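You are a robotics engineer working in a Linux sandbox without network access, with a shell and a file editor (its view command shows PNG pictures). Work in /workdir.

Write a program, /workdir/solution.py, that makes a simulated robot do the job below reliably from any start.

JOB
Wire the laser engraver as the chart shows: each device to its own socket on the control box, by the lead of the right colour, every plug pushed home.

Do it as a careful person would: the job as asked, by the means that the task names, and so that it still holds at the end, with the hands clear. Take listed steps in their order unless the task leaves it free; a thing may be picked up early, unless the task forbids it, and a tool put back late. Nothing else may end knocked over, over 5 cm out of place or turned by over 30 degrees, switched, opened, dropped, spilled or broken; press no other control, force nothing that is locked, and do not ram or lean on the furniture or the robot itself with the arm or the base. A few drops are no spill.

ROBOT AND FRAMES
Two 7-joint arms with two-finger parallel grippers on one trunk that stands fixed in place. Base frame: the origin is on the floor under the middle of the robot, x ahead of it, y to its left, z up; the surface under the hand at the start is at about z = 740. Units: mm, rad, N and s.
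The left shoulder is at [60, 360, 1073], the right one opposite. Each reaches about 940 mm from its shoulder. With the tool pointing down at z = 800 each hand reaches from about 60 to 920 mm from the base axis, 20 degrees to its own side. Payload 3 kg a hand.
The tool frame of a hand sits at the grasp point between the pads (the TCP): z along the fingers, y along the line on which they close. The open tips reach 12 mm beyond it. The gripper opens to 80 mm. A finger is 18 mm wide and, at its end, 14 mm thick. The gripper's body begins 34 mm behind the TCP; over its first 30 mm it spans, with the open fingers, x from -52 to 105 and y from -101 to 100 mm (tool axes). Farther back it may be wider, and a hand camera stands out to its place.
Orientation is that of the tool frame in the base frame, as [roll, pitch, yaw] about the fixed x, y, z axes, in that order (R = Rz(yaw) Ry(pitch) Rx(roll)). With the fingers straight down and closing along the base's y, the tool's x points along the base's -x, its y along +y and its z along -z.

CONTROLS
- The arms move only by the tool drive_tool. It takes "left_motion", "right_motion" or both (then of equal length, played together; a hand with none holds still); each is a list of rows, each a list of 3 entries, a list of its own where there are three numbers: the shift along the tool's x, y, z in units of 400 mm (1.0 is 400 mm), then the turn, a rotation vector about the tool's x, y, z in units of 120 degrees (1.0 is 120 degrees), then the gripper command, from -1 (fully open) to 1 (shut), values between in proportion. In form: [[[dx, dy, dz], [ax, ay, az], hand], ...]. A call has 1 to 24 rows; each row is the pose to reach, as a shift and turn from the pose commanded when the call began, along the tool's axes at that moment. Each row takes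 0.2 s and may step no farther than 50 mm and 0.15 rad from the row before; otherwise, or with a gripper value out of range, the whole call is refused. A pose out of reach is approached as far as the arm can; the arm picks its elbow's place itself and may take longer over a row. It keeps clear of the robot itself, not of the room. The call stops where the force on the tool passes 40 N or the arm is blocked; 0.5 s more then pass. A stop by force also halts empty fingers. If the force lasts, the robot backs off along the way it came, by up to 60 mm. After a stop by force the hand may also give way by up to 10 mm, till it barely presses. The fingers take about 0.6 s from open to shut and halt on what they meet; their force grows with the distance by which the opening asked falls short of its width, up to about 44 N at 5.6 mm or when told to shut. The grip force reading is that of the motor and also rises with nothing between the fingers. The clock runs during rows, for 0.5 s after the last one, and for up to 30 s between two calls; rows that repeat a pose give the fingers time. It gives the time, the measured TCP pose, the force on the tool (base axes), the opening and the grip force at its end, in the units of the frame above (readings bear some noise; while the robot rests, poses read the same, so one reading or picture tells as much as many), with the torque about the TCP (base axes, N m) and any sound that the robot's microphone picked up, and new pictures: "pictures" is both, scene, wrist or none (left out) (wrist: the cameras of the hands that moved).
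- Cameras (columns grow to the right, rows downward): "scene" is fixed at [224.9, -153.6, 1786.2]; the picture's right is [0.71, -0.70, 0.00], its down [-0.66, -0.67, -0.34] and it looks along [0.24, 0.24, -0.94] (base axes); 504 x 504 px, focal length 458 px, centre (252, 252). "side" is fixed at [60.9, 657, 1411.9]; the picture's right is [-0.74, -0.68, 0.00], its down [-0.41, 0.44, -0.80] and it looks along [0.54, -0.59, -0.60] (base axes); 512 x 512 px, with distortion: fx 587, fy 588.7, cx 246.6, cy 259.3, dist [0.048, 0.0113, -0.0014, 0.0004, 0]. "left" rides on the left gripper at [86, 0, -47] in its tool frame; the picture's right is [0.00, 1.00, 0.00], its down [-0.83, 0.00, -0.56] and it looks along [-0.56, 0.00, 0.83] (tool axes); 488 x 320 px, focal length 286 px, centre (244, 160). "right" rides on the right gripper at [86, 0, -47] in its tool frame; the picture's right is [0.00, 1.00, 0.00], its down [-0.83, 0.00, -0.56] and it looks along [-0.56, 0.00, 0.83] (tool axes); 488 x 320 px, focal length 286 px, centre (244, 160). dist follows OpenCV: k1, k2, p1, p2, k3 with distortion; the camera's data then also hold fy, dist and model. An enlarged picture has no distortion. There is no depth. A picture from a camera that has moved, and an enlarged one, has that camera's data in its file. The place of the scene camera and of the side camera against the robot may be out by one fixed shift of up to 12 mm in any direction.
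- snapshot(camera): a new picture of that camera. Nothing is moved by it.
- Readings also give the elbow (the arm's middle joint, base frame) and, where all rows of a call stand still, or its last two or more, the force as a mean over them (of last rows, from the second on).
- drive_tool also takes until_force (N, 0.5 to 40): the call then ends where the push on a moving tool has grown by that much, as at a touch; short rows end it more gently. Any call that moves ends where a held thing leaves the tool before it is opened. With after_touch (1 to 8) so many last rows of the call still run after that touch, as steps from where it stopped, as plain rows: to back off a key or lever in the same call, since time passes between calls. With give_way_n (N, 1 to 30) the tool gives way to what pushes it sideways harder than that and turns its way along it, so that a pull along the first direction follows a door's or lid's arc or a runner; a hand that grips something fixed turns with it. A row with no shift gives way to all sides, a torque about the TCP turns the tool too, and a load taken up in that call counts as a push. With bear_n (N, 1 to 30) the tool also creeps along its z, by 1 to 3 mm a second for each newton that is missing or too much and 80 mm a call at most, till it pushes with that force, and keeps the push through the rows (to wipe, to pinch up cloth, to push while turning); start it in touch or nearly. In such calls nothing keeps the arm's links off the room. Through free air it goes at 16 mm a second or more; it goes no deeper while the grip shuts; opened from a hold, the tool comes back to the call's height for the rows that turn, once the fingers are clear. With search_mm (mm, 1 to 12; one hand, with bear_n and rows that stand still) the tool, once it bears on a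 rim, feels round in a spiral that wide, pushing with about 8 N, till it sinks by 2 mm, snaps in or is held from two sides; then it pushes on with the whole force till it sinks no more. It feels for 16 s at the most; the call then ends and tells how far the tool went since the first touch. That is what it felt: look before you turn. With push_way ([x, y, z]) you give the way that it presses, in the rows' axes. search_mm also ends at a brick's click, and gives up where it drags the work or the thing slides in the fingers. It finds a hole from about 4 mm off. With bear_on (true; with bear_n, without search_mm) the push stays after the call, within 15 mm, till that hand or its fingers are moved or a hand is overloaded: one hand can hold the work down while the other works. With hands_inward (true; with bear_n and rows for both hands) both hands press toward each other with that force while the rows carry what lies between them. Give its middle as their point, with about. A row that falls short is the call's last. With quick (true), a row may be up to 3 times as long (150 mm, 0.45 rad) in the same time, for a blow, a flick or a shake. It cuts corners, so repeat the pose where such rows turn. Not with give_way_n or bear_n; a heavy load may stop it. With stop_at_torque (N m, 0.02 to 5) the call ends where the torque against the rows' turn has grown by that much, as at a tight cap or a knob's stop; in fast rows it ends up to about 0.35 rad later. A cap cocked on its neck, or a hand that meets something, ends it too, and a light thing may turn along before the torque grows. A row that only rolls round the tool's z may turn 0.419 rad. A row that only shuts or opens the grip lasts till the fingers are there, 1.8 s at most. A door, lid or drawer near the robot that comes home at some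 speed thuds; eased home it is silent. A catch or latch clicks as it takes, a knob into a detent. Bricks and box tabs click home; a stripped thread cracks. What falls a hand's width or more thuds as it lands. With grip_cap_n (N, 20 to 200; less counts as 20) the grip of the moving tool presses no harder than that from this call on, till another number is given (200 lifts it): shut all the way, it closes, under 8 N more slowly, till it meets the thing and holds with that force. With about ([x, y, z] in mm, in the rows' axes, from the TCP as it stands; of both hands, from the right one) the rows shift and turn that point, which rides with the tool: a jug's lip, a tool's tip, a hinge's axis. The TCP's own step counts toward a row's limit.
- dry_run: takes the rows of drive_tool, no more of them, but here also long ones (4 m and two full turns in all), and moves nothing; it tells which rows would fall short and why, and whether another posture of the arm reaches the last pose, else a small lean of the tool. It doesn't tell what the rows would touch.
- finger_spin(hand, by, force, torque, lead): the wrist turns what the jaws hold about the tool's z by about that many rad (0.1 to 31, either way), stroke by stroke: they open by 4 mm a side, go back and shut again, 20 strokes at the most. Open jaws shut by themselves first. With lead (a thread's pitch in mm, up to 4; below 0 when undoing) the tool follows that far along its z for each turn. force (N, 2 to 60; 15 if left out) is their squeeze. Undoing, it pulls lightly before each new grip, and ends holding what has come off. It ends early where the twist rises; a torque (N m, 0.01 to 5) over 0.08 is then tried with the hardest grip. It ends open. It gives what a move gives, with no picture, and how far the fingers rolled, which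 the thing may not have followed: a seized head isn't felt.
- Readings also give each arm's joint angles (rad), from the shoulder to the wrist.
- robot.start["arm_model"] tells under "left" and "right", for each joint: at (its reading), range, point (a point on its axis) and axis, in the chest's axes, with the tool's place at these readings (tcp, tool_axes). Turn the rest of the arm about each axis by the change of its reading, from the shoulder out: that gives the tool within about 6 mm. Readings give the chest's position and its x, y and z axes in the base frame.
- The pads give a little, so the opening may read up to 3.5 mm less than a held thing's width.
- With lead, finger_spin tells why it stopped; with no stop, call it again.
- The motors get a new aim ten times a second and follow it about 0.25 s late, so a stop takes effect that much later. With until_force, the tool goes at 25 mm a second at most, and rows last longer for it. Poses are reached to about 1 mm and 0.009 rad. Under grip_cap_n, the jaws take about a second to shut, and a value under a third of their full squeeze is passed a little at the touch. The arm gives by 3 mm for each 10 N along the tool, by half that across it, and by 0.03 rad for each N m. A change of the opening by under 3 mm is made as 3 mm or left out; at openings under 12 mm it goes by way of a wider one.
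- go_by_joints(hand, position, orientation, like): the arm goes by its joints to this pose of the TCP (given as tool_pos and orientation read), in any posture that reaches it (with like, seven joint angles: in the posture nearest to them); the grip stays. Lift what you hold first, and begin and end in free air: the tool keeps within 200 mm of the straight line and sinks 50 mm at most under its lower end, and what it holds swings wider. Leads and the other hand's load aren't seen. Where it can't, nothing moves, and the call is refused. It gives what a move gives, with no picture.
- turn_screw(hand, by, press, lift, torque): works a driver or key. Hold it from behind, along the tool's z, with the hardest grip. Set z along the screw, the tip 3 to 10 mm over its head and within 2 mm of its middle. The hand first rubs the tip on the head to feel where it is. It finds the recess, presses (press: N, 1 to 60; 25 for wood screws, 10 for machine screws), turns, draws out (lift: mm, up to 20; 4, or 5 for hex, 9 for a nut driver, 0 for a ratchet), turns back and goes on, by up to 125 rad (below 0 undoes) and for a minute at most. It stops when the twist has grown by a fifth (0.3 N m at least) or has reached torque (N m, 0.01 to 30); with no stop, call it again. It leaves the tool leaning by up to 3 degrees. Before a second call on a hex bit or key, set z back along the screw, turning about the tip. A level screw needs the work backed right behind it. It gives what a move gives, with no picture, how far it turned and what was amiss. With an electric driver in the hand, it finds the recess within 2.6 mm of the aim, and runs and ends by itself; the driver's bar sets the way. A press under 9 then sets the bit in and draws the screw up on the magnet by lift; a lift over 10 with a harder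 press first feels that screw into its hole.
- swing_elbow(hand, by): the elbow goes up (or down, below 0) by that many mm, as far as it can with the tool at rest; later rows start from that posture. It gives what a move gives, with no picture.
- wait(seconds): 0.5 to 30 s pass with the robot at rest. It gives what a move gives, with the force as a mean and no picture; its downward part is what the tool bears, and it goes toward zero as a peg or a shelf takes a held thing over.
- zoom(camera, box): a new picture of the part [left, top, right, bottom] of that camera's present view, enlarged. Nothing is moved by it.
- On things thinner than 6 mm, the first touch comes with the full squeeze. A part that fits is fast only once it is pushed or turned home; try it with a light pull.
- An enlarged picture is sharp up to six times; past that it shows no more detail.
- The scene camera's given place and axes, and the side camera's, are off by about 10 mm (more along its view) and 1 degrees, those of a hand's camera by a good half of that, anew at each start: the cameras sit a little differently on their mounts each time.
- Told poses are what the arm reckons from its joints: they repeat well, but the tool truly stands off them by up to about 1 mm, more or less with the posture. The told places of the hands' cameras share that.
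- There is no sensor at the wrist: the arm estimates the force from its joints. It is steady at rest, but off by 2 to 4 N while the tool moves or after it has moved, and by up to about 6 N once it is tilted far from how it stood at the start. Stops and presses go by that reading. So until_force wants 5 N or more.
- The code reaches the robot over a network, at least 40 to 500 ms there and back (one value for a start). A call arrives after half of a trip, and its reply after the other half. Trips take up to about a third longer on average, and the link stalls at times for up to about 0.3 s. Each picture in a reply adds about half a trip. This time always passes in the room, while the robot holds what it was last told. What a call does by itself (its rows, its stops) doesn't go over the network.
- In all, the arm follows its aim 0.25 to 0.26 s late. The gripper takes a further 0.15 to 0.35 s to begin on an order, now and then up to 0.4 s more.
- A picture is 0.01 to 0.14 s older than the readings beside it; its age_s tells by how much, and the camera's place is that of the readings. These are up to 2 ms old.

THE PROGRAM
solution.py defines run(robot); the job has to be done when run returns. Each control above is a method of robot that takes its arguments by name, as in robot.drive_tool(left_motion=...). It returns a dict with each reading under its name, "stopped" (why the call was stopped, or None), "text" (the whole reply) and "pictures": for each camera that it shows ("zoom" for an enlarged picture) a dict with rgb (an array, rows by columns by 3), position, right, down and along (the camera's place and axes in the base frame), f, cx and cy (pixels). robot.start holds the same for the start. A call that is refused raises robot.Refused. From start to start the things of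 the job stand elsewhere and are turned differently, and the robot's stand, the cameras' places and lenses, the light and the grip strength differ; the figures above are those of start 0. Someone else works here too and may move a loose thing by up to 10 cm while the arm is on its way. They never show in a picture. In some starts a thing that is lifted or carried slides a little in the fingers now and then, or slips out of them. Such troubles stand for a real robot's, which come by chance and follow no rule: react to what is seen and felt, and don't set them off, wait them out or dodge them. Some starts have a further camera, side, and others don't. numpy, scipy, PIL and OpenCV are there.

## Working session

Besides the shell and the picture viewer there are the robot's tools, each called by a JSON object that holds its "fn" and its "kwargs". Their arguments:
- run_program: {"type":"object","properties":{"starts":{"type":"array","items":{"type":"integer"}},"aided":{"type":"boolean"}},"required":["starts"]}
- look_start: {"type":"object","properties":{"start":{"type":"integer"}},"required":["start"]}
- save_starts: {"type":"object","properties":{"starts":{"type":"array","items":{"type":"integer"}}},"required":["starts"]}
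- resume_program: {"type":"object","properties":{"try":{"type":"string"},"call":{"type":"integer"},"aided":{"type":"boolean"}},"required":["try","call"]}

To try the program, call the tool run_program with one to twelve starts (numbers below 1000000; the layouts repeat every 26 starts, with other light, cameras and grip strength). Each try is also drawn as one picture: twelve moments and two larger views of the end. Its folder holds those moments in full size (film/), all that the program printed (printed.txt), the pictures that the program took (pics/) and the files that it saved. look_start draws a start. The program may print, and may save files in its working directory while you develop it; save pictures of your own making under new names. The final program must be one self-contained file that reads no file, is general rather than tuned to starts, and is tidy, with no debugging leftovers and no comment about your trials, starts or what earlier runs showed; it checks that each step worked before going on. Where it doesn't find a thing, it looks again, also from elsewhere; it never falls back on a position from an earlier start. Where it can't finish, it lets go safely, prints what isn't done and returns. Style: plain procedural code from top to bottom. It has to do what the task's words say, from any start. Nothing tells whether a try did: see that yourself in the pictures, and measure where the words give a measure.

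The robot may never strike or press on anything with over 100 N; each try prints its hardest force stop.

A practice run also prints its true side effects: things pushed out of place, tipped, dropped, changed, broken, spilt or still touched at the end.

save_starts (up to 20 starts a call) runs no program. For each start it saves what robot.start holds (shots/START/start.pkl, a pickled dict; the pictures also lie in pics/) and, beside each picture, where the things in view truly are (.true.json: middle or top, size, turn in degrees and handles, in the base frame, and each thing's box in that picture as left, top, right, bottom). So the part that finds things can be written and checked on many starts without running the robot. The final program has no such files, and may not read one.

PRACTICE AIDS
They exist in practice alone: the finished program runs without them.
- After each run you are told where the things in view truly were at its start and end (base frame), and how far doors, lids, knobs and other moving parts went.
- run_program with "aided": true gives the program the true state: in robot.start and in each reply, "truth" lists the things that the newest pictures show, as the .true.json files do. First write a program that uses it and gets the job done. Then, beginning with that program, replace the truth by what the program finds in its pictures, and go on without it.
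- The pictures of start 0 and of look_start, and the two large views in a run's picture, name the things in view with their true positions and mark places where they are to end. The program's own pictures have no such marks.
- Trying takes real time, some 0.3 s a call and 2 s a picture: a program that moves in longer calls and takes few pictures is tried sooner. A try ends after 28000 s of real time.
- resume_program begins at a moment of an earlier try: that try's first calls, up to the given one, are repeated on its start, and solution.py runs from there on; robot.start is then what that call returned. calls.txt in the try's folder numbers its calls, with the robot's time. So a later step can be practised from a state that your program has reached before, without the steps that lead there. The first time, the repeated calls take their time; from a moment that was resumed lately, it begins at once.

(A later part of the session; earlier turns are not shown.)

```bash
cd /workdir; ls; cat src/a_head.py src/b_motion.py src/c_camera.py src/d_sockets.py
```

```text
__pycache__
base.py
build.sh
collect.py
geo.py
lib.py
mont.py
motion.py
pics
rect.py
rings.py
runs
seq.py
shots
show.sh
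solution.py
src
start0
t_ba.py
t_det.py
t_det2.py
t_det3.py
t_det4.py
t_plan.py
v
"""Wire the laser engraver: six leads, twelve plugs, each pushed home in its socket.

The hand cameras find the sockets (and are calibrated on them), then the plugs.
Each plug is gripped from above by its sides, felt into its socket and checked.
Lengths are in mm, angles in degrees, forces in N, all in the base frame.
"""
from types import SimpleNamespace

import cv2
import numpy as np
from scipy import ndimage
from scipy.optimize import least_squares, minimize
from scipy.spatial.transform import Rotation

# The chart: the colour of the lead for each label.
CHART = {"AIR": "blue", "FAN": "green", "POWER": "red",
         "X": "yellow", "LASER": "white", "Y": "orange"}
# The control box's sockets from left to right, and the devices from the box outward.
BOX_LABELS = ("AIR", "FAN", "POWER", "X", "LASER", "Y")
DEVICE_LABELS = {"left": ("AIR", "FAN", "POWER"), "right": ("Y", "LASER", "X")}
SIDE = {"left": 1, "right": -1}
# Hue, its tolerance and the least saturation.
HUES = {"red": (-2, 15, 0.35), "orange": (23, 11, 0.45), "yellow": (47, 13, 0.45),
        "green": (140, 45, 0.2), "blue": (222, 30, 0.3)}

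TABLE_Z = 740.0
SOCKET_PITCH = 40.0
RING_RADIUS = 3.6
PLUG_HALF = np.array([14.0, 7.0, 7.0])      # the plug's body; its pin points along +x
PIN_LENGTH = 10.0
GRIP_BEHIND = 10.0                           # the TCP against the middle of the gripped plug
GRIP_ABOVE = 10.5
PINCH_ABOVE = 15.5                           # the fingertips then just clear the pin and the cord
SHOULDER = np.array([60.0, 360.0, 0.0])     # the left one, from the chest
CAMERA_IN_TOOL = np.array([86.0, 0.0, -47.0])
FINGERS_DOWN = np.diag([-1.0, 1.0, -1.0])


# ---------------------------------------------------------------- moving

def turned(yaw, tilt=0.0, roll=0.0):
    """Axes with x heading along yaw and raised by tilt."""
    return Rotation.from_euler("ZYX", [yaw, -tilt, roll], degrees=True).as_matrix()


def tool_axes(angles):
    """The tool's axes: fingers down, the camera behind them and looking along yaw."""
    return turned(*angles) @ FINGERS_DOWN


def heading(yaw):
    return turned(yaw)[:, 0]


def tool_pose(s, hand):
    """The measured TCP and its yaw (not wrapped), tilt and roll."""
    axes = Rotation.from_euler("xyz", s.now[hand + "_orientation"]).as_matrix()
    yaw, pitch, roll = Rotation.from_matrix(axes @ FINGERS_DOWN).as_euler("ZYX", degrees=True)
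    yaw = s.yaw[hand] + (yaw - s.yaw[hand] + 180) % 360 - 180
    return np.array(s.now[hand + "_tool_pos"], float), np.array([yaw, -pitch, roll])


def drive(s, hand, rows, **options):
    s.now = s.robot.drive_tool(**{hand + "_motion": rows}, **options)
    trace(s, hand)  #DBG


def move(s, hand, position, angles=None, step=40.0, **options):
    """Drive the TCP along a straight line. Tells whether it got there."""
    position = np.asarray(position, float)
    goal = tool_pose(s, hand)[1] if angles is None else np.array([*angles, 0.0][:3], float)
    for _ in range(5):
        here, now = tool_pose(s, hand)
        axes = tool_axes(now)
        count = int(max(np.linalg.norm(position - here) / step, np.abs(goal - now).sum() / 8)) + 1
        parts = np.arange(1, min(count, 24) + 1) / count
        rows = []
        for part in parts:
            turn = Rotation.from_matrix(axes.T @ tool_axes(now + (goal - now) * part))
            rows.append([(axes.T @ (position - here) * part / 400).tolist(),
                         (turn.as_rotvec(degrees=True) / 120).tolist(), s.grip[hand]])
        drive(s, hand, rows, **options)
        s.yaw[hand] = now[0] + (goal[0] - now[0]) * parts[-1] / 2
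        s.yaw[hand] = tool_pose(s, hand)[1][0]
        if count <= 24 or s.now["stopped"]:
            break
    here, now = tool_pose(s, hand)
    arrived = np.linalg.norm(position - here) < 4 and np.abs(goal - now).max() < 3
    if not arrived: dbg(s, 'MISS', hand, position, goal, here - position, now - goal, s.now['stopped'], np.round(s.now[hand + '_joint angles'], 2).tolist())  #DBG
    return arrived


def hold_still(s, hand, rows=3, **options):
    drive(s, hand, [[[0, 0, 0], [0, 0, 0], s.grip[hand]]] * rows, **options)


def set_opening(s, hand, opening, wait=True):
    """Ask for this opening; without wait the fingers go there during the next move."""
    s.grip[hand] = 1 - opening / 40
    if wait:
        hold_still(s, hand)


def rise(s, hand):
    """Lift the empty hand over the devices and undo any twist that the arm has got into."""
    here, (yaw, _, _) = tool_pose(s, hand)
    risen = move(s, hand, [min(here[0], s.front - 80), here[1], max(here[2], 930)], (yaw, 0))
    shoulder, _, upper_arm, _, forearm, _, _ = s.now[hand + "_joint angles"]
    if not risen or max(abs(shoulder), abs(upper_arm), abs(forearm)) > 1.5:
        dbg(s, 'UNTWIST', risen, s.now[hand + '_joint angles'])  #DBG
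        try:
            s.now = s.robot.go_by_joints(hand=hand, position=[s.front - 220, here[1], 1050],
                                         orientation=[np.pi, 0, np.pi],
                                         like=s.robot.start[hand + "_joint angles"])
            s.yaw[hand] = 0.0
        except s.robot.Refused as refusal:
            print(f"The {hand} arm stays as it is: {refusal}")


def park(s, hand):
    move(s, hand, [420, 480 * SIDE[hand], 1050], (0, 0))


# ---------------------------------------------------------------- cameras

def corrected(picture, mount):
    """The picture with its camera shifted (mount[:3]) and turned (mount[3:]) on its mount."""
    u, _, v = np.linalg.svd(np.column_stack([picture[k] for k in ("right", "down", "along")]))
    axes = u @ v @ Rotation.from_rotvec(mount[3:], degrees=True).as_matrix()
    return dict(picture, position=np.asarray(picture["position"]) + u @ v @ mount[:3],
                right=axes[:, 0], down=axes[:, 1], along=axes[:, 2])


def snapshot(s, hand):
    return s.robot.snapshot(camera=hand)["pictures"][hand]


def project(view, points):
    """Picture coordinates (column, row) of points."""
    d = np.asarray(points, float) - view["position"]
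    scale = view["f"] / np.maximum(d @ view["along"], 1.0)
    return np.stack([view["cx"] + scale * (d @ view["right"]),
                     view["cy"] + scale * (d @ view["down"])], -1)


def on_level(view, pixels, z):
    """The points at height z that these pixels show."""
    rays = (view["along"] + (pixels[..., :1] - view["cx"]) / view["f"] * view["right"]
            + (pixels[..., 1:] - view["cy"]) / view["f"] * view["down"])
    return view["position"] + rays * (z - view["position"][2]) / rays[..., 2:]


def sample(view, image, points, outside=0.0):
    """The values of a one-channel image where it shows these points."""
    pixels = project(view, points) - 0.5
    return ndimage.map_coordinates(image, [pixels[..., 1], pixels[..., 0]], order=1, cval=outside)


def place_camera(s, hand, place, angles):
    return move(s, hand, np.asarray(place) - tool_axes(angles) @ CAMERA_IN_TOOL, angles)


def face_toward(s, hand, point, yaw=0, tilt=10, roll=0, elevation=35, distance=190):
    """Bring the camera before a point on the devices' fronts."""
    place = point - distance * turned(yaw, -elevation)[:, 0]
    return place_camera(s, hand, place, (yaw, tilt, roll))


def balanced(picture):
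    """The picture's colours in proportion to those of the light table top."""
    image = picture["rgb"].astype(np.float32) + 2
    pixels = image[::3, ::3].reshape(-1, 3)
    pale = pixels[(pixels.min(1) > 0.55 * pixels.max(1)) & (pixels.max(1) < 255)]
    if len(pale) > 100:
        pixels = pale
    return image / np.median(pixels[pixels.sum(1) >= np.median(pixels.sum(1))], 0)


# ---------------------------------------------------------------- sockets

def find_pump(picture):
    """The middle of the foot of the blue pump's front, or None."""
    image = cv2.GaussianBlur(balanced(picture), (0, 0), 1)
    blue = (image[..., 2] > 1.45 * image[..., 0]).astype(np.uint8)
    for operation, size in ((cv2.MORPH_OPEN, 3), (cv2.MORPH_CLOSE, 7), (cv2.MORPH_OPEN, 21)):
        blue = cv2.morphologyEx(blue, operation, np.ones((size, size)))
    count, labels, stats, _ = cv2.connectedComponentsWithStats(blue)
    if count < 2:
        return None
    pixels = np.argwhere(labels == 1 + stats[1:, cv2.CC_STAT_AREA].argmax())[:, ::-1] + 0.5
    points = on_level(picture, pixels, TABLE_Z)
    front = points[:, 0].min()
    across = points[points[:, 0] < front + 15, 1]
    return np.array([front, (across.min() + across.max()) / 2, TABLE_Z])


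def find_rings(view, front, least=0.68):
    """The centres of the sockets' rims, taken to lie in the upright plane x = front."""
    per_mm = 3
    middle = view["position"][1] + (front - view["position"][0]) * view["along"][1] / view["along"][0]
    y, z = np.meshgrid(middle + np.arange(-220, 220, 1 / per_mm),
                       TABLE_Z + np.arange(10, 125, 1 / per_mm))
    points = np.stack([np.full_like(y, front), y, z], -1)
    colours = view["rgb"].astype(np.float32)
    flat = sample(view, (colours.min(-1) + colours.mean(-1)) / 2, points, outside=-1)
    radius = np.hypot(*np.mgrid[-20:21, -20:21]) / per_mm
    rim = np.exp(-2 * (radius - RING_RADIUS) ** 2)
    hole = 1 / (1 + np.exp(4 * (radius - RING_RADIUS + 0.2)))
    score = np.maximum(*[cv2.matchTemplate(flat, (rim - dark * hole).astype(np.float32),
                                           cv2.TM_CCOEFF_NORMED) for dark in (0, 0.6)])
    score[ndimage.minimum_filter(flat, 31)[20:-20, 20:-20] < 0] = 0
    peaks = (score == ndimage.maximum_filter(score, 21)) & (score > least)
    rings = []
    for i, j in np.argwhere(peaks[1:-1, 1:-1]) + 1:
        shift = [(a - c) / (2 * (a - 2 * b + c) - 1e-9)
                 for a, b, c in (score[i, j - 1:j + 2], score[i - 1:i + 2, j])]
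        rings.append(points[i + 20, j + 20] + np.array([0, *shift]) / per_mm)
    return np.array(sorted(rings, key=lambda ring: -ring[1])).reshape(-1, 3)


def find_box(view, front):
    """The control box's six evenly spaced sockets from left to right, or None."""
    for offset in (0, -15, 15, -30, 30):
        rings = find_rings(view, front + offset)
        for first in rings:
            row = rings[(abs(rings[:, 2] - first[2]) < 8) & (rings[:, 1] <= first[1])][:6]
            steps = np.linalg.norm(np.diff(row, axis=0), axis=1)
            if len(row) == 6 and np.ptp(steps) < 4 and abs(steps.mean() - SOCKET_PITCH) < 8:
                return view["position"] + (row - view["position"]) * SOCKET_PITCH / steps.mean()
    return None


def adjust(pictures, sightings, mount, sockets):
    """Fit the camera's mount and the sockets' places to all sightings of their rims."""
    def misfit(values):
        views = [corrected(picture, values[:6]) for picture in pictures]
        places = values[6:].reshape(-1, 3)
        seen = [project(views[k], places[n]) - pixel for k, n, pixel in sightings]
        pitch = np.linalg.norm(np.diff(places[:6], axis=0), axis=1) - SOCKET_PITCH
        return np.concatenate([*seen, pitch, values[:3] / 20, values[3:6] / 2,
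                               (places[:, 0] - places[:6, 0].mean()) / 3])

    values = least_squares(misfit, np.r_[mount, sockets.ravel()], loss="soft_l1", ftol=1e-4).x
    return values[:6], values[6:].reshape(-1, 3)


def map_sockets(s, hand, guess):
    """Calibrate this hand's camera on the control box and find the sockets on its side."""
    side = SIDE[hand]
    for shift, distance in ((0, 230), (0, 200), (60, 250), (-60, 250), (140, 250), (-140, 250)):
        face_toward(s, hand, guess + [0, shift, 0], tilt=15, distance=distance)
        pictures = [snapshot(s, hand)]
        sockets = find_box(pictures[0], guess[0])
        if sockets is not None:
            break
    else:
        return False
    mount = np.zeros(6)
    sightings = [(0, n, project(pictures[0], place)) for n, place in enumerate(sockets)]

    def look(point, **how):
        nonlocal mount, sockets
        face_toward(s, hand, point, **how)
        pictures.append(snapshot(s, hand))
        view = corrected(pictures[-1], mount)
        for ring in find_rings(view, sockets[:6, 0].mean()):
            apart = np.linalg.norm(sockets - ring, axis=1)
            if apart.min() > 35 and side * (ring[1] - sockets[:6, 1].mean()) > 3 * SOCKET_PITCH:
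                sockets = np.vstack([sockets, ring])
                apart = np.append(apart, 0)
            if apart.min() < 12:
                sightings.append((len(pictures) - 1, apart.argmin(), project(view, ring)))
        mount, sockets = adjust(pictures, sightings, mount, sockets)

    for yaw, tilt, roll, elevation in ((0, -5, 0, 48), (20, 10, 20, 38), (40, 10, 0, 38),
                                       (-15, 22, -20, 30), (-40, 10, 0, 38)):
        look(sockets[:6].mean(0), yaw=yaw, tilt=tilt, roll=roll, elevation=elevation)
    middle = sockets[:6].mean(0)
    for distance, elevation in ((210, 38), (190, 44), (240, 34)):
        for n, out in enumerate(range(170, 480, 60)):
            look(middle + [0, side * out, 20], yaw=12 * (-1) ** n,
                 distance=distance, elevation=elevation)
        times = np.bincount([n for _, n, _ in sightings])
        devices = sorted(sockets[6:][times[6:] >= 2], key=lambda place: side * place[1])
        if len(devices) == len(DEVICE_LABELS[hand]):
            break
    else:
        return False
    s.mount[hand] = mount
    s.box = sockets[:6].mean(0)
    s.front = s.box[0]
    for label, place in zip(DEVICE_LABELS[hand], devices):
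        for name, at in ((label + " on the control box", sockets[BOX_LABELS.index(label)]),
                         (label + " on the device", place)):
            far = np.linalg.norm((at - s.now["chest position"] - SHOULDER * [1, side, 1])[:2]) > 730
            tilt = 16 if far or name == "FAN on the device" else 8     # the fan stands tall
            s.sockets.append(SimpleNamespace(name=name, place=at, hand=hand, tilt=tilt,
                                             colour=CHART[label], filled=False))
    dbg(s, 'mount', hand, mount, times, sockets)  #DBG
    return True


def map_installation(s):
    for hand in SIDE:
        set_opening(s, hand, 0, wait=False)
        park(s, hand)
    for x, y, z in ((520, 240, 1050), (440, 340, 1080), (560, 80, 1080), (600, 420, 1080)):
        move(s, "left", [x, y, z], (0, 0))
        pump = find_pump(snapshot(s, "left"))
        if pump is not None and map_sockets(s, "left", pump + [0, -4.5 * SOCKET_PITCH, 40]):
            break
    else:
        return False
    rise(s, "left")
    park(s, "left")
    if not map_sockets(s, "right", s.box):
        return False
    rise(s, "right")
    park(s, "right")
    return True
```

```bash
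cd /workdir; cat src/e_plugs.py src/f_plan.py
```

```text
# ---------------------------------------------------------------- finding plugs

def lead_masks(view):
    """For each lead, how surely each pixel has its colour, and the picture's brightness."""
    image = cv2.GaussianBlur(balanced(view), (0, 0), 0.6)
    hue, saturation, value = cv2.split(cv2.cvtColor(image, cv2.COLOR_RGB2HSV))
    masks = {colour: (np.clip(0.5 + (tolerance - abs((hue - middle + 180) % 360 - 180)) / 6, 0, 1)
                      * np.clip(0.5 + (saturation - least) / 0.2, 0, 1) * (value > 0.1))
             for colour, (middle, tolerance, least) in HUES.items()}
    masks["white"] = ((saturation < 0.33) & (value > 0.3)
                      & (masks["green"] < 0.5) & (masks["blue"] < 0.5)).astype(np.float32)
    return masks, np.log(image.mean(-1))


def level_grid(middle, reach, per_mm):
    """Points in a level square round the middle; columns go along x, rows along y."""
    x, y = np.meshgrid(*[np.arange(-reach * per_mm, reach * per_mm + 1) / per_mm] * 2)
    return middle + np.stack([x, y, 0 * x], -1)


def outlines(view, masks, brightness, colour, grid, per_mm):
    """Maps of the lead's colour and of the edges round it, as if seen from straight above.

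    A coloured plug is where its colour shows at the levels of both its top and its foot.
    A white plug stands out only by its top, which is brighter than what lies round it.
    """
    up = np.array([0, 0, PLUG_HALF[2] - 0.5])
    fill = sample(view, masks[colour], grid + up)
    if colour == "white":
        relief = sample(view, brightness, grid + up) / 0.12
        weight = ndimage.minimum_filter(fill, 3 * per_mm + 2)
    else:
        fill = np.minimum(fill, sample(view, masks[colour], grid - up))
        relief, weight = 3 * fill, 1.0
    edges = [ndimage.gaussian_filter(relief, 0.7 * per_mm, order) * per_mm for order in ((0, 1), (1, 0))]
    return np.dstack([fill, *(edges / (np.hypot(*edges) + 0.15) * weight)]).astype(np.float32)


def plug_score(maps, yaw, per_mm):
    """For each place on maps that were turned by yaw, how well a plug's outline fits there."""
    def mean(image, length, width, along=0.0, across=0.0):
        size = [int(side * per_mm) // 2 * 2 + 1 for side in (length, width)]
        return np.roll(cv2.blur(image, size), (-round(across * per_mm), -round(along * per_mm)), (0, 1))

    cos, sin, _ = heading(yaw).astype(np.float32)
    lengthwise = maps[..., 1] * cos + maps[..., 2] * sin
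    crosswise = maps[..., 2] * cos - maps[..., 1] * sin
    sides = [-way * mean(crosswise, 24, 1, across=way * (PLUG_HALF[1] - 0.3)) for way in (1, -1)]
    ends = [-way * mean(lengthwise, 1, 12, along=way * (PLUG_HALF[0] - 0.3)) for way in (1, -1)]
    return (sum(sides) + 0.7 * sum(ends) + np.minimum(*sides) + 0.6 * np.minimum(*ends)) / 5 \
        * mean(maps[..., 0], 22, 9)


def best_fits(maps, grid, per_mm, yaws, least):
    """The places and yaws (either way round) at which plugs fit, the best first."""
    size = maps.shape[1::-1]
    scores = []
    for yaw in yaws:
        turn = cv2.getRotationMatrix2D(((size[0] - 1) / 2, (size[1] - 1) / 2), float(yaw), 1)
        score = plug_score(cv2.warpAffine(maps, turn, size), yaw, per_mm)
        scores.append(cv2.warpAffine(score, turn, size, flags=cv2.WARP_INVERSE_MAP | cv2.INTER_LINEAR))
    best, which = np.max(scores, 0), np.argmax(scores, 0)
    peaks = np.argwhere((best > least) & (best == ndimage.maximum_filter(best, 19 * per_mm)))
    return sorted(((best[i, j], grid[i, j], yaws[which[i, j]]) for i, j in peaks), key=lambda fit: -fit[0])


def patch(view, image, centre, yaw, along, across, up=0.0):
    """An image's values on a level patch that is given in a plug's own axes."""
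    x, y = np.meshgrid(along, across, indexing="ij")
    return sample(view, image, centre + np.stack([x, y, 0 * x + up], -1) @ turned(yaw).T)


def tail_strength(view, image, centre, yaw):
    """How clearly a cord leaves the plug against this heading."""
    behind = patch(view, image, centre, yaw, -np.arange(22, 38), np.arange(-11, 12), -1)
    return np.median((behind[:, 4:-4] - np.maximum(behind[:, :-8], behind[:, 8:])).max(1))


def in_full_view(view, point):
    """Whether a plug here is clear of the picture's borders and of the fingers."""
    column, row = (project(view, point) - [view["cx"], view["cy"]]) / view["f"]
    return abs(column) < 0.76 and -0.5 < row < (0.26 if abs(column) < 0.3 else 0.48)


def find_plugs(s, view, middle, reach, per_mm=1):
    """The loose plugs that the picture shows round this point of the table."""
    masks, brightness = lead_masks(view)
    grid = level_grid(np.array([*middle[:2], TABLE_Z + PLUG_HALF[2]]), reach, per_mm)
    seated = [socket.place - [PLUG_HALF[0], 0, 0] for socket in s.sockets if socket.filled]
    seated = on_level(view, project(view, np.reshape(seated, (-1, 3))), grid[0, 0, 2])
    plugs = []
    for colour in dict.fromkeys(socket.colour for socket in s.sockets if not socket.filled):
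        maps = outlines(view, masks, brightness, colour, grid, per_mm)
        image = brightness if colour == "white" else masks[colour]
        for score, centre, yaw in best_fits(maps, grid, per_mm, np.arange(0, 180, 10 / per_mm), 0.2):
            tail, yaw = max((tail_strength(view, image, centre, way), way) for way in (yaw, yaw - 180))
            pin = patch(view, brightness, centre, yaw, np.arange(17, 25), np.arange(-3, 4))
            top = patch(view, masks[colour], centre, yaw, np.arange(-12, 13), np.arange(-4, 5), 7)
            if colour == "white" and (score < 0.42 or tail < 0.07 or np.ptp(pin) < 0.25):
                continue
            if (6 < s.front - centre[0] < 380 and in_full_view(view, centre)
                    and all(np.linalg.norm(centre - place) > 16 for place in seated)):
                plugs.append(SimpleNamespace(colour=colour, centre=centre, yaw=yaw, score=score,
                                             covered=top.mean() < 0.88))
                plugs[-1].info = (tail, np.ptp(pin), top.mean())  #DBG
    return plugs


def survey(s, hand):
    """Look over the table till all of this hand's loose plugs are found. Gives all plugs seen."""
    wanted = [socket.colour for socket in s.sockets if not socket.filled]
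    mine = [socket.colour for socket in s.sockets if not socket.filled and socket.hand == hand]
    seen, plugs = [], []
    for before, aside in ((160, 60), (280, 60), (150, 250), (270, 250), (210, -90),
                          (150, 430), (270, 430), (330, 150), (115, 130)):
        place_camera(s, hand, [s.front - before, s.box[1] + SIDE[hand] * aside, 1030], (0, -22))
        s.robot.tag = 'survey'  #DBG
        view = corrected(snapshot(s, hand), s.mount[hand])
        seen += find_plugs(s, view, view["position"] + [50, 0, 0], 250)
        plugs = []
        for plug in sorted(seen, key=lambda plug: -plug.score):
            if (sum(other.colour == plug.colour for other in plugs) < wanted.count(plug.colour)
                    and all(apart(plug, other) > 12 for other in plugs)):
                plugs.append(plug)
        if sum(plug.colour in mine and plug.score > 0.5 for plug in plugs) == len(mine):
            break
    dbg(s, 'survey', hand, *[show(s, p) for p in plugs])  #DBG
    return plugs


def apart(plug, other):
    return np.linalg.norm(plug.centre - other.centre)


# ---------------------------------------------------------------- planning

def hand_points(angles, opening):
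    """Points all over the gripper's lower parts, as seen from the TCP."""
    edge = opening / 2
    blocks = (((-9, 9, 5), (edge, edge + 15, 4), (-4, 12, 4)),         # a fingertip
              ((-10, 10, 3), (edge, edge + 25, 4), (-34, -16, 3)),     # a finger's root
              ((-22, 22, 3), (0, 101, 9), (-80, -35, 3)),              # the body
              ((-52, -28, 3), (0, 12, 2), (-83, -47, 2)),              # the block opposite the camera
              ((70, 104, 4), (0, 16, 3), (-85, -49, 2)))               # the camera
    half = np.vstack([np.stack(np.meshgrid(*(np.linspace(*span) for span in block)), -1).reshape(-1, 3)
                      for block in blocks])
    return np.vstack([half, half * [1, -1, 1]]) @ tool_axes(angles).T


def room(s, points, plugs):
    """The least distance of these points from the devices, the seated plugs and the given plugs."""
    tops = TABLE_Z + np.where(abs(points[:, 1] - s.box[1]) < 235, 73, 180)
    least = np.maximum(s.front - points[:, 0], points[:, 2] - tops).min()
    bodies = [(plug.centre, plug.yaw) for plug in plugs]
    bodies += [(socket.place - [PLUG_HALF[0], 0, 0], 0) for socket in s.sockets if socket.filled]
    for centre, yaw in bodies:
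        local = abs((points - centre) @ turned(yaw))
        for half in (PLUG_HALF, [PLUG_HALF[0] + PIN_LENGTH, 3, 3]):
            least = min(least, np.linalg.norm(np.maximum(local - half, 0), axis=1).min())
    return least


def next_socket(s, plug):
    """A lead's first plug goes to its device, its second to the control box."""
    return [socket for socket in s.sockets if socket.colour == plug.colour and not socket.filled][-1]


def plan_grip(s, hand, plug, others):
    """A way to take this plug from above by its sides, or None."""
    yaw = (plug.yaw + 70 * SIDE[hand] + 180) % 360 - 180 - 70 * SIDE[hand]
    position = plug.centre - GRIP_BEHIND * heading(yaw) + [0, 0, GRIP_ABOVE]
    angles = (yaw, next_socket(s, plug).tilt)
    for opening in (28, 22):
        if room(s, position + hand_points(angles, opening), others) > 3:
            return SimpleNamespace(position=position, angles=angles, opening=opening)
    return None


def plan_pinch(s, hand, plug, others):
    """A way to pinch the plug's top, as square on as there is room, only to move it, or None."""
    for yaw in sorted(range(-90, 91, 5), key=lambda yaw: abs((plug.yaw - yaw + 45) % 90 - 45) + abs(yaw) / 5):
        opening = 2 * abs(heading(plug.yaw - yaw)[1::-1]) @ PLUG_HALF[:2] + 12
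        position = plug.centre - 2 * heading(yaw) + [0, 0, PINCH_ABOVE]
        for angles in ((yaw, 8), (yaw, 16)):
            if room(s, position + hand_points(angles, opening), others) > 3:
                return SimpleNamespace(position=position, angles=angles, opening=opening)
    return None


def free_place(s, plug, others):
    """The nearest other place for the plug with room all round it.

    The stiff cord may push the lead's second plug along, so that one needs room lengthwise.
    """
    def cost(place):
        shove = (place - plug.centre) @ heading(plug.yaw) * heading(plug.yaw)
        taken = [other.centre + part * shove * (other.colour == plug.colour)
                 for other in others for part in (0, 0.5, 1)]
        crowding = max([52 - np.linalg.norm(place - centre) for centre in taken], default=0)
        return abs(np.linalg.norm(place - plug.centre) - 25) + 20 * max(crowding, 0)

    return min((np.array([s.front - before, plug.centre[1] + aside, TABLE_Z + PLUG_HALF[2]])
                for before in range(130, 270, 10) for aside in range(-120, 121, 10)), key=cost)


def choose(s, hand, plugs):
    """The next plug to deal with and how: those near the devices first, covered ones last."""
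    colours = [socket.colour for socket in s.sockets if socket.hand == hand]
    mine = sorted((plug for plug in plugs if plug.colour in colours), key=lambda plug: -plug.centre[0])
    for patience in range(6):
        for plug in mine:
            for planner in (plan_grip, plan_pinch):
                misses = sum(how is planner and apart(plug, old) < 12 for old, how in s.misses)
                if misses // 2 + plug.covered <= patience:
                    plan = planner(s, hand, plug, [other for other in plugs if other is not plug])
                    if plan:
                        return plug, planner, plan
    return None
```

```bash
cd /workdir; cat src/g_hands.py src/z_debug.py; cat lib.py show.sh seq.py build.sh
```

```text
# ---------------------------------------------------------------- handling plugs

def approach(s, hand, plug, planner, plan, others):
    """Hover over the plug, look at it anew and lower the open fingers round it."""
    set_opening(s, hand, plan.opening, wait=False)
    if not move(s, hand, [*plan.position[:2], 900], (plan.angles[0], 0)):
        return False
    s.robot.tag = 'hover'  #DBG
    near = find_plugs(s, corrected(snapshot(s, hand), s.mount[hand]), plug.centre, 45, per_mm=2)
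    dbg(s, 'hover', *[show(s, p) for p in near])  #DBG
    again = [other for other in near if other.colour == plug.colour and apart(plug, other) < 12]
    if not again:
        return False
    plug.centre = again[0].centre
    plug.yaw += (again[0].yaw - plug.yaw + 90) % 180 - 90
    plan = planner(s, hand, plug, others) or plan
    set_opening(s, hand, plan.opening, wait=False)
    return (move(s, hand, plan.position + [0, 0, 45], plan.angles, step=25)
            and move(s, hand, plan.position, step=10, until_force=10))


def gap(s, hand):
    return s.now[hand + "_finger_gap"]


def holding(s, hand):
    return 10 < gap(s, hand) < 15


def let_go(s, hand):
    """Open the fingers a little and draw them up and back."""
    set_opening(s, hand, max(gap(s, hand) + 10, 24))
    here, (yaw, tilt, _) = tool_pose(s, hand)
    move(s, hand, here + 50 * turned(yaw, tilt)[:, 2], step=20)


def put_down(s, hand, plug, height, others):
    """Lay the held plug on a free place of the table; height is the TCP's over its middle."""
    taken = list(others)
    for _ in range(3):
        here, _ = tool_pose(s, hand)
        plug.centre = np.array([*here[:2], plug.centre[2]])
        place = free_place(s, plug, taken) + [0, 0, height + 0.5]
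        level = max(here[2], place[2] + 18)
        dbg(s, 'put down', place - here, gap(s, hand))  #DBG
        if gap(s, hand) < 2:
            break
        for point in ([*here[:2], level], [*place[:2], level]):
            if not move(s, hand, point, until_force=15):
                break
        here, _ = tool_pose(s, hand)
        if move(s, hand, [*here[:2], place[2]], step=10, until_force=8):
            break
        taken.append(SimpleNamespace(centre=place, colour=None))
    let_go(s, hand)


def carry(s, hand, socket):
    """Take the held plug to just before the socket, turning it upright and clear of the devices."""
    here, (yaw, tilt, _) = tool_pose(s, hand)
    before = (socket.place + s.offset[hand]
              + [-PLUG_HALF[0] - PIN_LENGTH - GRIP_BEHIND - 7, 0, GRIP_ABOVE])
    clear = min(here[0], s.front - 120)
    way = ((here + [0, 0, 25], (yaw, tilt)),
           ([clear, here[1] + 0.2 * (before[1] - here[1]), here[2] + 55], (yaw, 0)),
           ([s.front - 120, before[1], before[2] + 25], (0, 0)),
           (before + [0, 0, 20], (0, tilt)), (before, (0, tilt)))
    peek(s, hand, socket, 'grip')  #DBG
    for place, angles in way:
        if not (move(s, hand, place, angles, until_force=15) and holding(s, hand)):
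            dbg(s, 'carry failed', s.now[hand + '_finger_gap'], s.now[hand + '_ft_force'])  #DBG
            return False
    peek(s, hand, socket, 'before')  #DBG
    return True


def snapped(s):
    return "snap" in (s.now.get("heard") or "")


def push_home(s, hand):
    move(s, hand, tool_pose(s, hand)[0] + [10, 0, 0], step=2, until_force=36)


def insert(s, hand, socket):
    """Feel the pin into the socket and push till the plug snaps home."""
    start, angles = tool_pose(s, hand)
    for search in (5, 10):
        hold_still(s, hand, bear_n=30, search_mm=search, push_way=tool_axes(angles)[0].tolist())
        here, _ = tool_pose(s, hand)
        depth = s.now.get(f"the {hand} tool went since the first touch", [0])[0]
        dbg(s, 'insert', socket.name, s.now.get('heard'), here - start, depth, gap(s, hand), (s.now['stopped'] or '')[28:50])  #DBG
        if not snapped(s) and depth > 2:
            peek(s, hand, socket, 'stuck')  #DBG
            push_home(s, hand)
            dbg(s, 'push on', s.now.get('heard'), tool_pose(s, hand)[0] - start, s.now[hand + '_ft_force'])  #DBG
        if snapped(s):
            s.offset[hand] += np.clip((here - start) * [0, 0.5, 0.5], -1, 1)
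            return True
        move(s, hand, start, angles, step=10)
        peek(s, hand, socket, 'back')  #DBG
        if not holding(s, hand):
            break
    return False


def plug_in(s, hand, plug, others):
    """Bring the gripped plug home, or else lay it down again."""
    socket = next_socket(s, plug)
    if not holding(s, hand):
        let_go(s, hand)
    elif carry(s, hand, socket) and insert(s, hand, socket):
        socket.filled = True
        let_go(s, hand)
    else:
        put_down(s, hand, plug, GRIP_ABOVE, others)


def wire_side(s, hand):
    for _ in range(20):
        if all(socket.filled for socket in s.sockets if socket.hand == hand):
            break
        set_opening(s, hand, 0, wait=False)
        plugs = survey(s, hand)
        choice = choose(s, hand, plugs)
        if choice is None:
            break
        plug, planner, plan = choice
        others = [other for other in plugs if other is not plug]
        dbg(s, 'choice', show(s, plug), planner.__name__, np.array(plan.angles), plan.opening)  #DBG
        s.misses.append((SimpleNamespace(centre=plug.centre), planner))
        if approach(s, hand, plug, planner, plan, others):
            set_opening(s, hand, 0)
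            dbg(s, 'gripped', gap(s, hand))  #DBG
            if planner is plan_grip:
                plug_in(s, hand, plug, others)
            else:
                put_down(s, hand, plug, PINCH_ABOVE, others)
        rise(s, hand)
        save(s)  #DBG


def stands_out(view, socket):
    """How far the plug stands out from its home, or None where none is seen."""
    home = socket.place - [PLUG_HALF[0], 0, 0]
    grid = level_grid(home, 30, 3)
    score = plug_score(outlines(view, *lead_masks(view), socket.colour, grid, 3), 0, 3)
    score[(abs(grid - home + [4, 0, 0]) > [8, 4, 1]).any(-1)] = 0
    dbg(None, 'seat', socket.name, score.max(), grid[np.unravel_index(score.argmax(), score.shape)] - home)  #DBG
    return home[0] - grid[..., 0].flat[score.argmax()] if score.max() > 0.25 else None


def check_side(s, hand):
    """Look at each seated plug from above."""
    for socket in sorted(s.sockets, key=lambda socket: abs(socket.place[1] - s.box[1])):
        if socket.hand == hand and socket.filled:
            place_camera(s, hand, [s.front - 100, socket.place[1], 1010], (0, -10))
            s.robot.tag = 'seat'  #DBG
            stands_out(corrected(snapshot(s, hand), s.mount[hand]), socket)


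def run(robot):
    robot = Tap(robot)  #DBG
    s = SimpleNamespace(robot=robot, now=robot.start, yaw={"left": 0.0, "right": 0.0},
                        grip={"left": -1.0, "right": -1.0}, mount={}, sockets=[], misses=[],
                        offset={hand: np.zeros(3) for hand in SIDE})
    if not map_installation(s):
        print("Not done: the sockets were not found, so no lead is plugged in.")
        return
    for hand in SIDE:
        wire_side(s, hand)
        check_side(s, hand)
        park(s, hand)
    save(s)  #DBG
    missing = [socket.name for socket in s.sockets if not socket.filled]
    print("Not done: no plug in " + ", ".join(missing) if missing else "All twelve plugs are home.")
import pickle
def dbg(s, *a):
    with np.printoptions(precision=1, suppress=True, linewidth=250):
        line = (f"[{s.now['clock']:.0f} #{s.robot.n}] " if s else '   ') + ' '.join(f'{x:.2f}' if isinstance(x, (float, np.floating)) else str(x) for x in a)
    open('debug.txt', 'a').write(line + '\n')
class Tap:
    def __init__(self, robot):
        self.r = robot; self.start = robot.start; self.Refused = robot.Refused; self.n = 0; self.log = []; self.tag = ''
    def __getattr__(self, name):
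        f = getattr(self.r, name)
        def call(**kw):
            out = f(**kw); self.n += 1
            if name in ('snapshot', 'zoom'):
                P = list(out['pictures'].values())[0]
                self.log.append(dict(n=self.n, tag=self.tag, hand=kw['camera'], P=P, truth=out.get('truth'), state={k: v for k, v in out.items() if k not in ('pictures', 'text', 'truth')}))
            return out
        return call
def save(s):
    pickle.dump(dict(log=s.robot.log, s={k: v for k, v in vars(s).items() if k not in ('robot', 'now', 'misses')}), open('log.pkl', 'wb'))
def show(s, p):
    return f"{p.colour}({s.front - p.centre[0]:.0f},{p.centre[1] - s.box[1]:.0f},{p.yaw:.0f}d,{p.score:.2f}{',cov' if p.covered else ''})"
def trace(s, hand):
    p, a = tool_pose(s, hand)
    open('joints.txt', 'a').write(f"{s.robot.n} {hand[0]} {np.round(p).astype(int).tolist()} {np.round(a).astype(int).tolist()} q{np.round(s.now[hand + '_joint angles'], 1).tolist()} e{np.round(s.now[hand + '_elbow']).astype(int).tolist()} F{np.round(s.now[hand + '_ft_force']).astype(int).tolist()} g{s.now[hand + '_finger_gap']} {s.now.get('heard') or ''} {(s.now['stopped'] or '')[:70]}\n")
def peek(s, hand, socket, what):
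    s.robot.tag = 'held'
    r = s.robot.snapshot(camera=hand)
    here, angles = tool_pose(s, hand)
    T = [np.array(t['centre']) for t in r.get('truth') or [] if t['name'] == socket.colour + ' plug']
    T = [t for t in T if np.linalg.norm(t - here) < 40]
    s.robot.log[-1]['pose'] = (here, angles, socket.colour, what)
    if T: dbg(s, '   peek', what, 'plug-socket', T[0] - socket.place, 'plug-tcp', (T[0] - here) @ turned(angles[0]), angles)
import pickle,glob,cv2,numpy as np
from mont import mont
src=''.join(open(f).read() for f in sorted(glob.glob('src/[a-y]_*.py')))+open('src/z_debug.py').read()
exec(src)
def load(run):
    D=pickle.load(open(f'runs/{run}/log.pkl','rb'))
    for e in D['log']:
        if e['hand'] in D['s']['mount']: e['V']=corrected(e['P'],D['s']['mount'][e['hand']])
    return D
np.set_printoptions(precision=1,suppress=True,linewidth=200)
#!/bin/sh
# show.sh RUN [pattern to drop]
grep -v '^ \[' /workdir/runs/$1/debug.txt | grep -Ev "${2:-survey|hover}" | sed 's/ on the control box/-box/; s/ on the device/-dev/; s/plan_//' | sed "s/stopped in row.*changed by.*/FORCE/; s/: it sank.*//" | cut -c1-170
import sys
from lib import *
from t_det4 import draw
run=sys.argv[1]; want=[tuple(map(int,a.split('-'))) for a in sys.argv[2:]]
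D=load(run); s=SimpleNamespace(**D['s'])
for k in s.sockets: k.filled=False
ims=[];lab=[]
for e in D['log']:
    if any(w[0]<=e['n']<=w[-1] for w in want):
        ims.append(e['P']['rgb'][...,::-1].copy()); lab.append(f"{e['n']} {e['tag']}")
mont(ims[:16],'v/a.png',4 if len(ims)>6 else 3 if len(ims)>4 else 2,1.0 if len(ims)>6 else 1.3,lab)
cd /workdir && cat src/[a-y]_*.py src/z_debug.py > solution.py && python3 -m py_compile solution.py && wc -l solution.py
```

```bash
cd /workdir; ls runs | tail -20; ls runs/*015* | head -30; cat start0/pics/000_scene.json | head -30
```

```text
007_start0
008_start0
009_start0
009_start13
009_start19
010_start19
011_start0
011_start1
011_start2
011_start3
011_start4
011_start5
012_start0
012_start19
013_start0
014_start0
015_start0
015_start1
015_start2
015_start3
runs/015_start0:
calls.txt
debug.txt
film
film.png
joints.txt
log.pkl
pics
printed.txt
solution.py

runs/015_start1:
calls.txt
debug.txt
film
film.png
joints.txt
log.pkl
pics
printed.txt
solution.py

runs/015_start2:
calls.txt
debug.txt
film
film.png
joints.txt
log.pkl
pics
{"position": [224.9, -153.6, 1786.2], "right": [0.7123, -0.7019, 0.0], "down": [-0.6603, -0.6701, -0.3389], "along": [0.2379, 0.2414, -0.9408], "f": 457.9, "cx": 252.0, "cy": 252.0, "age_s": 0.068}
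```

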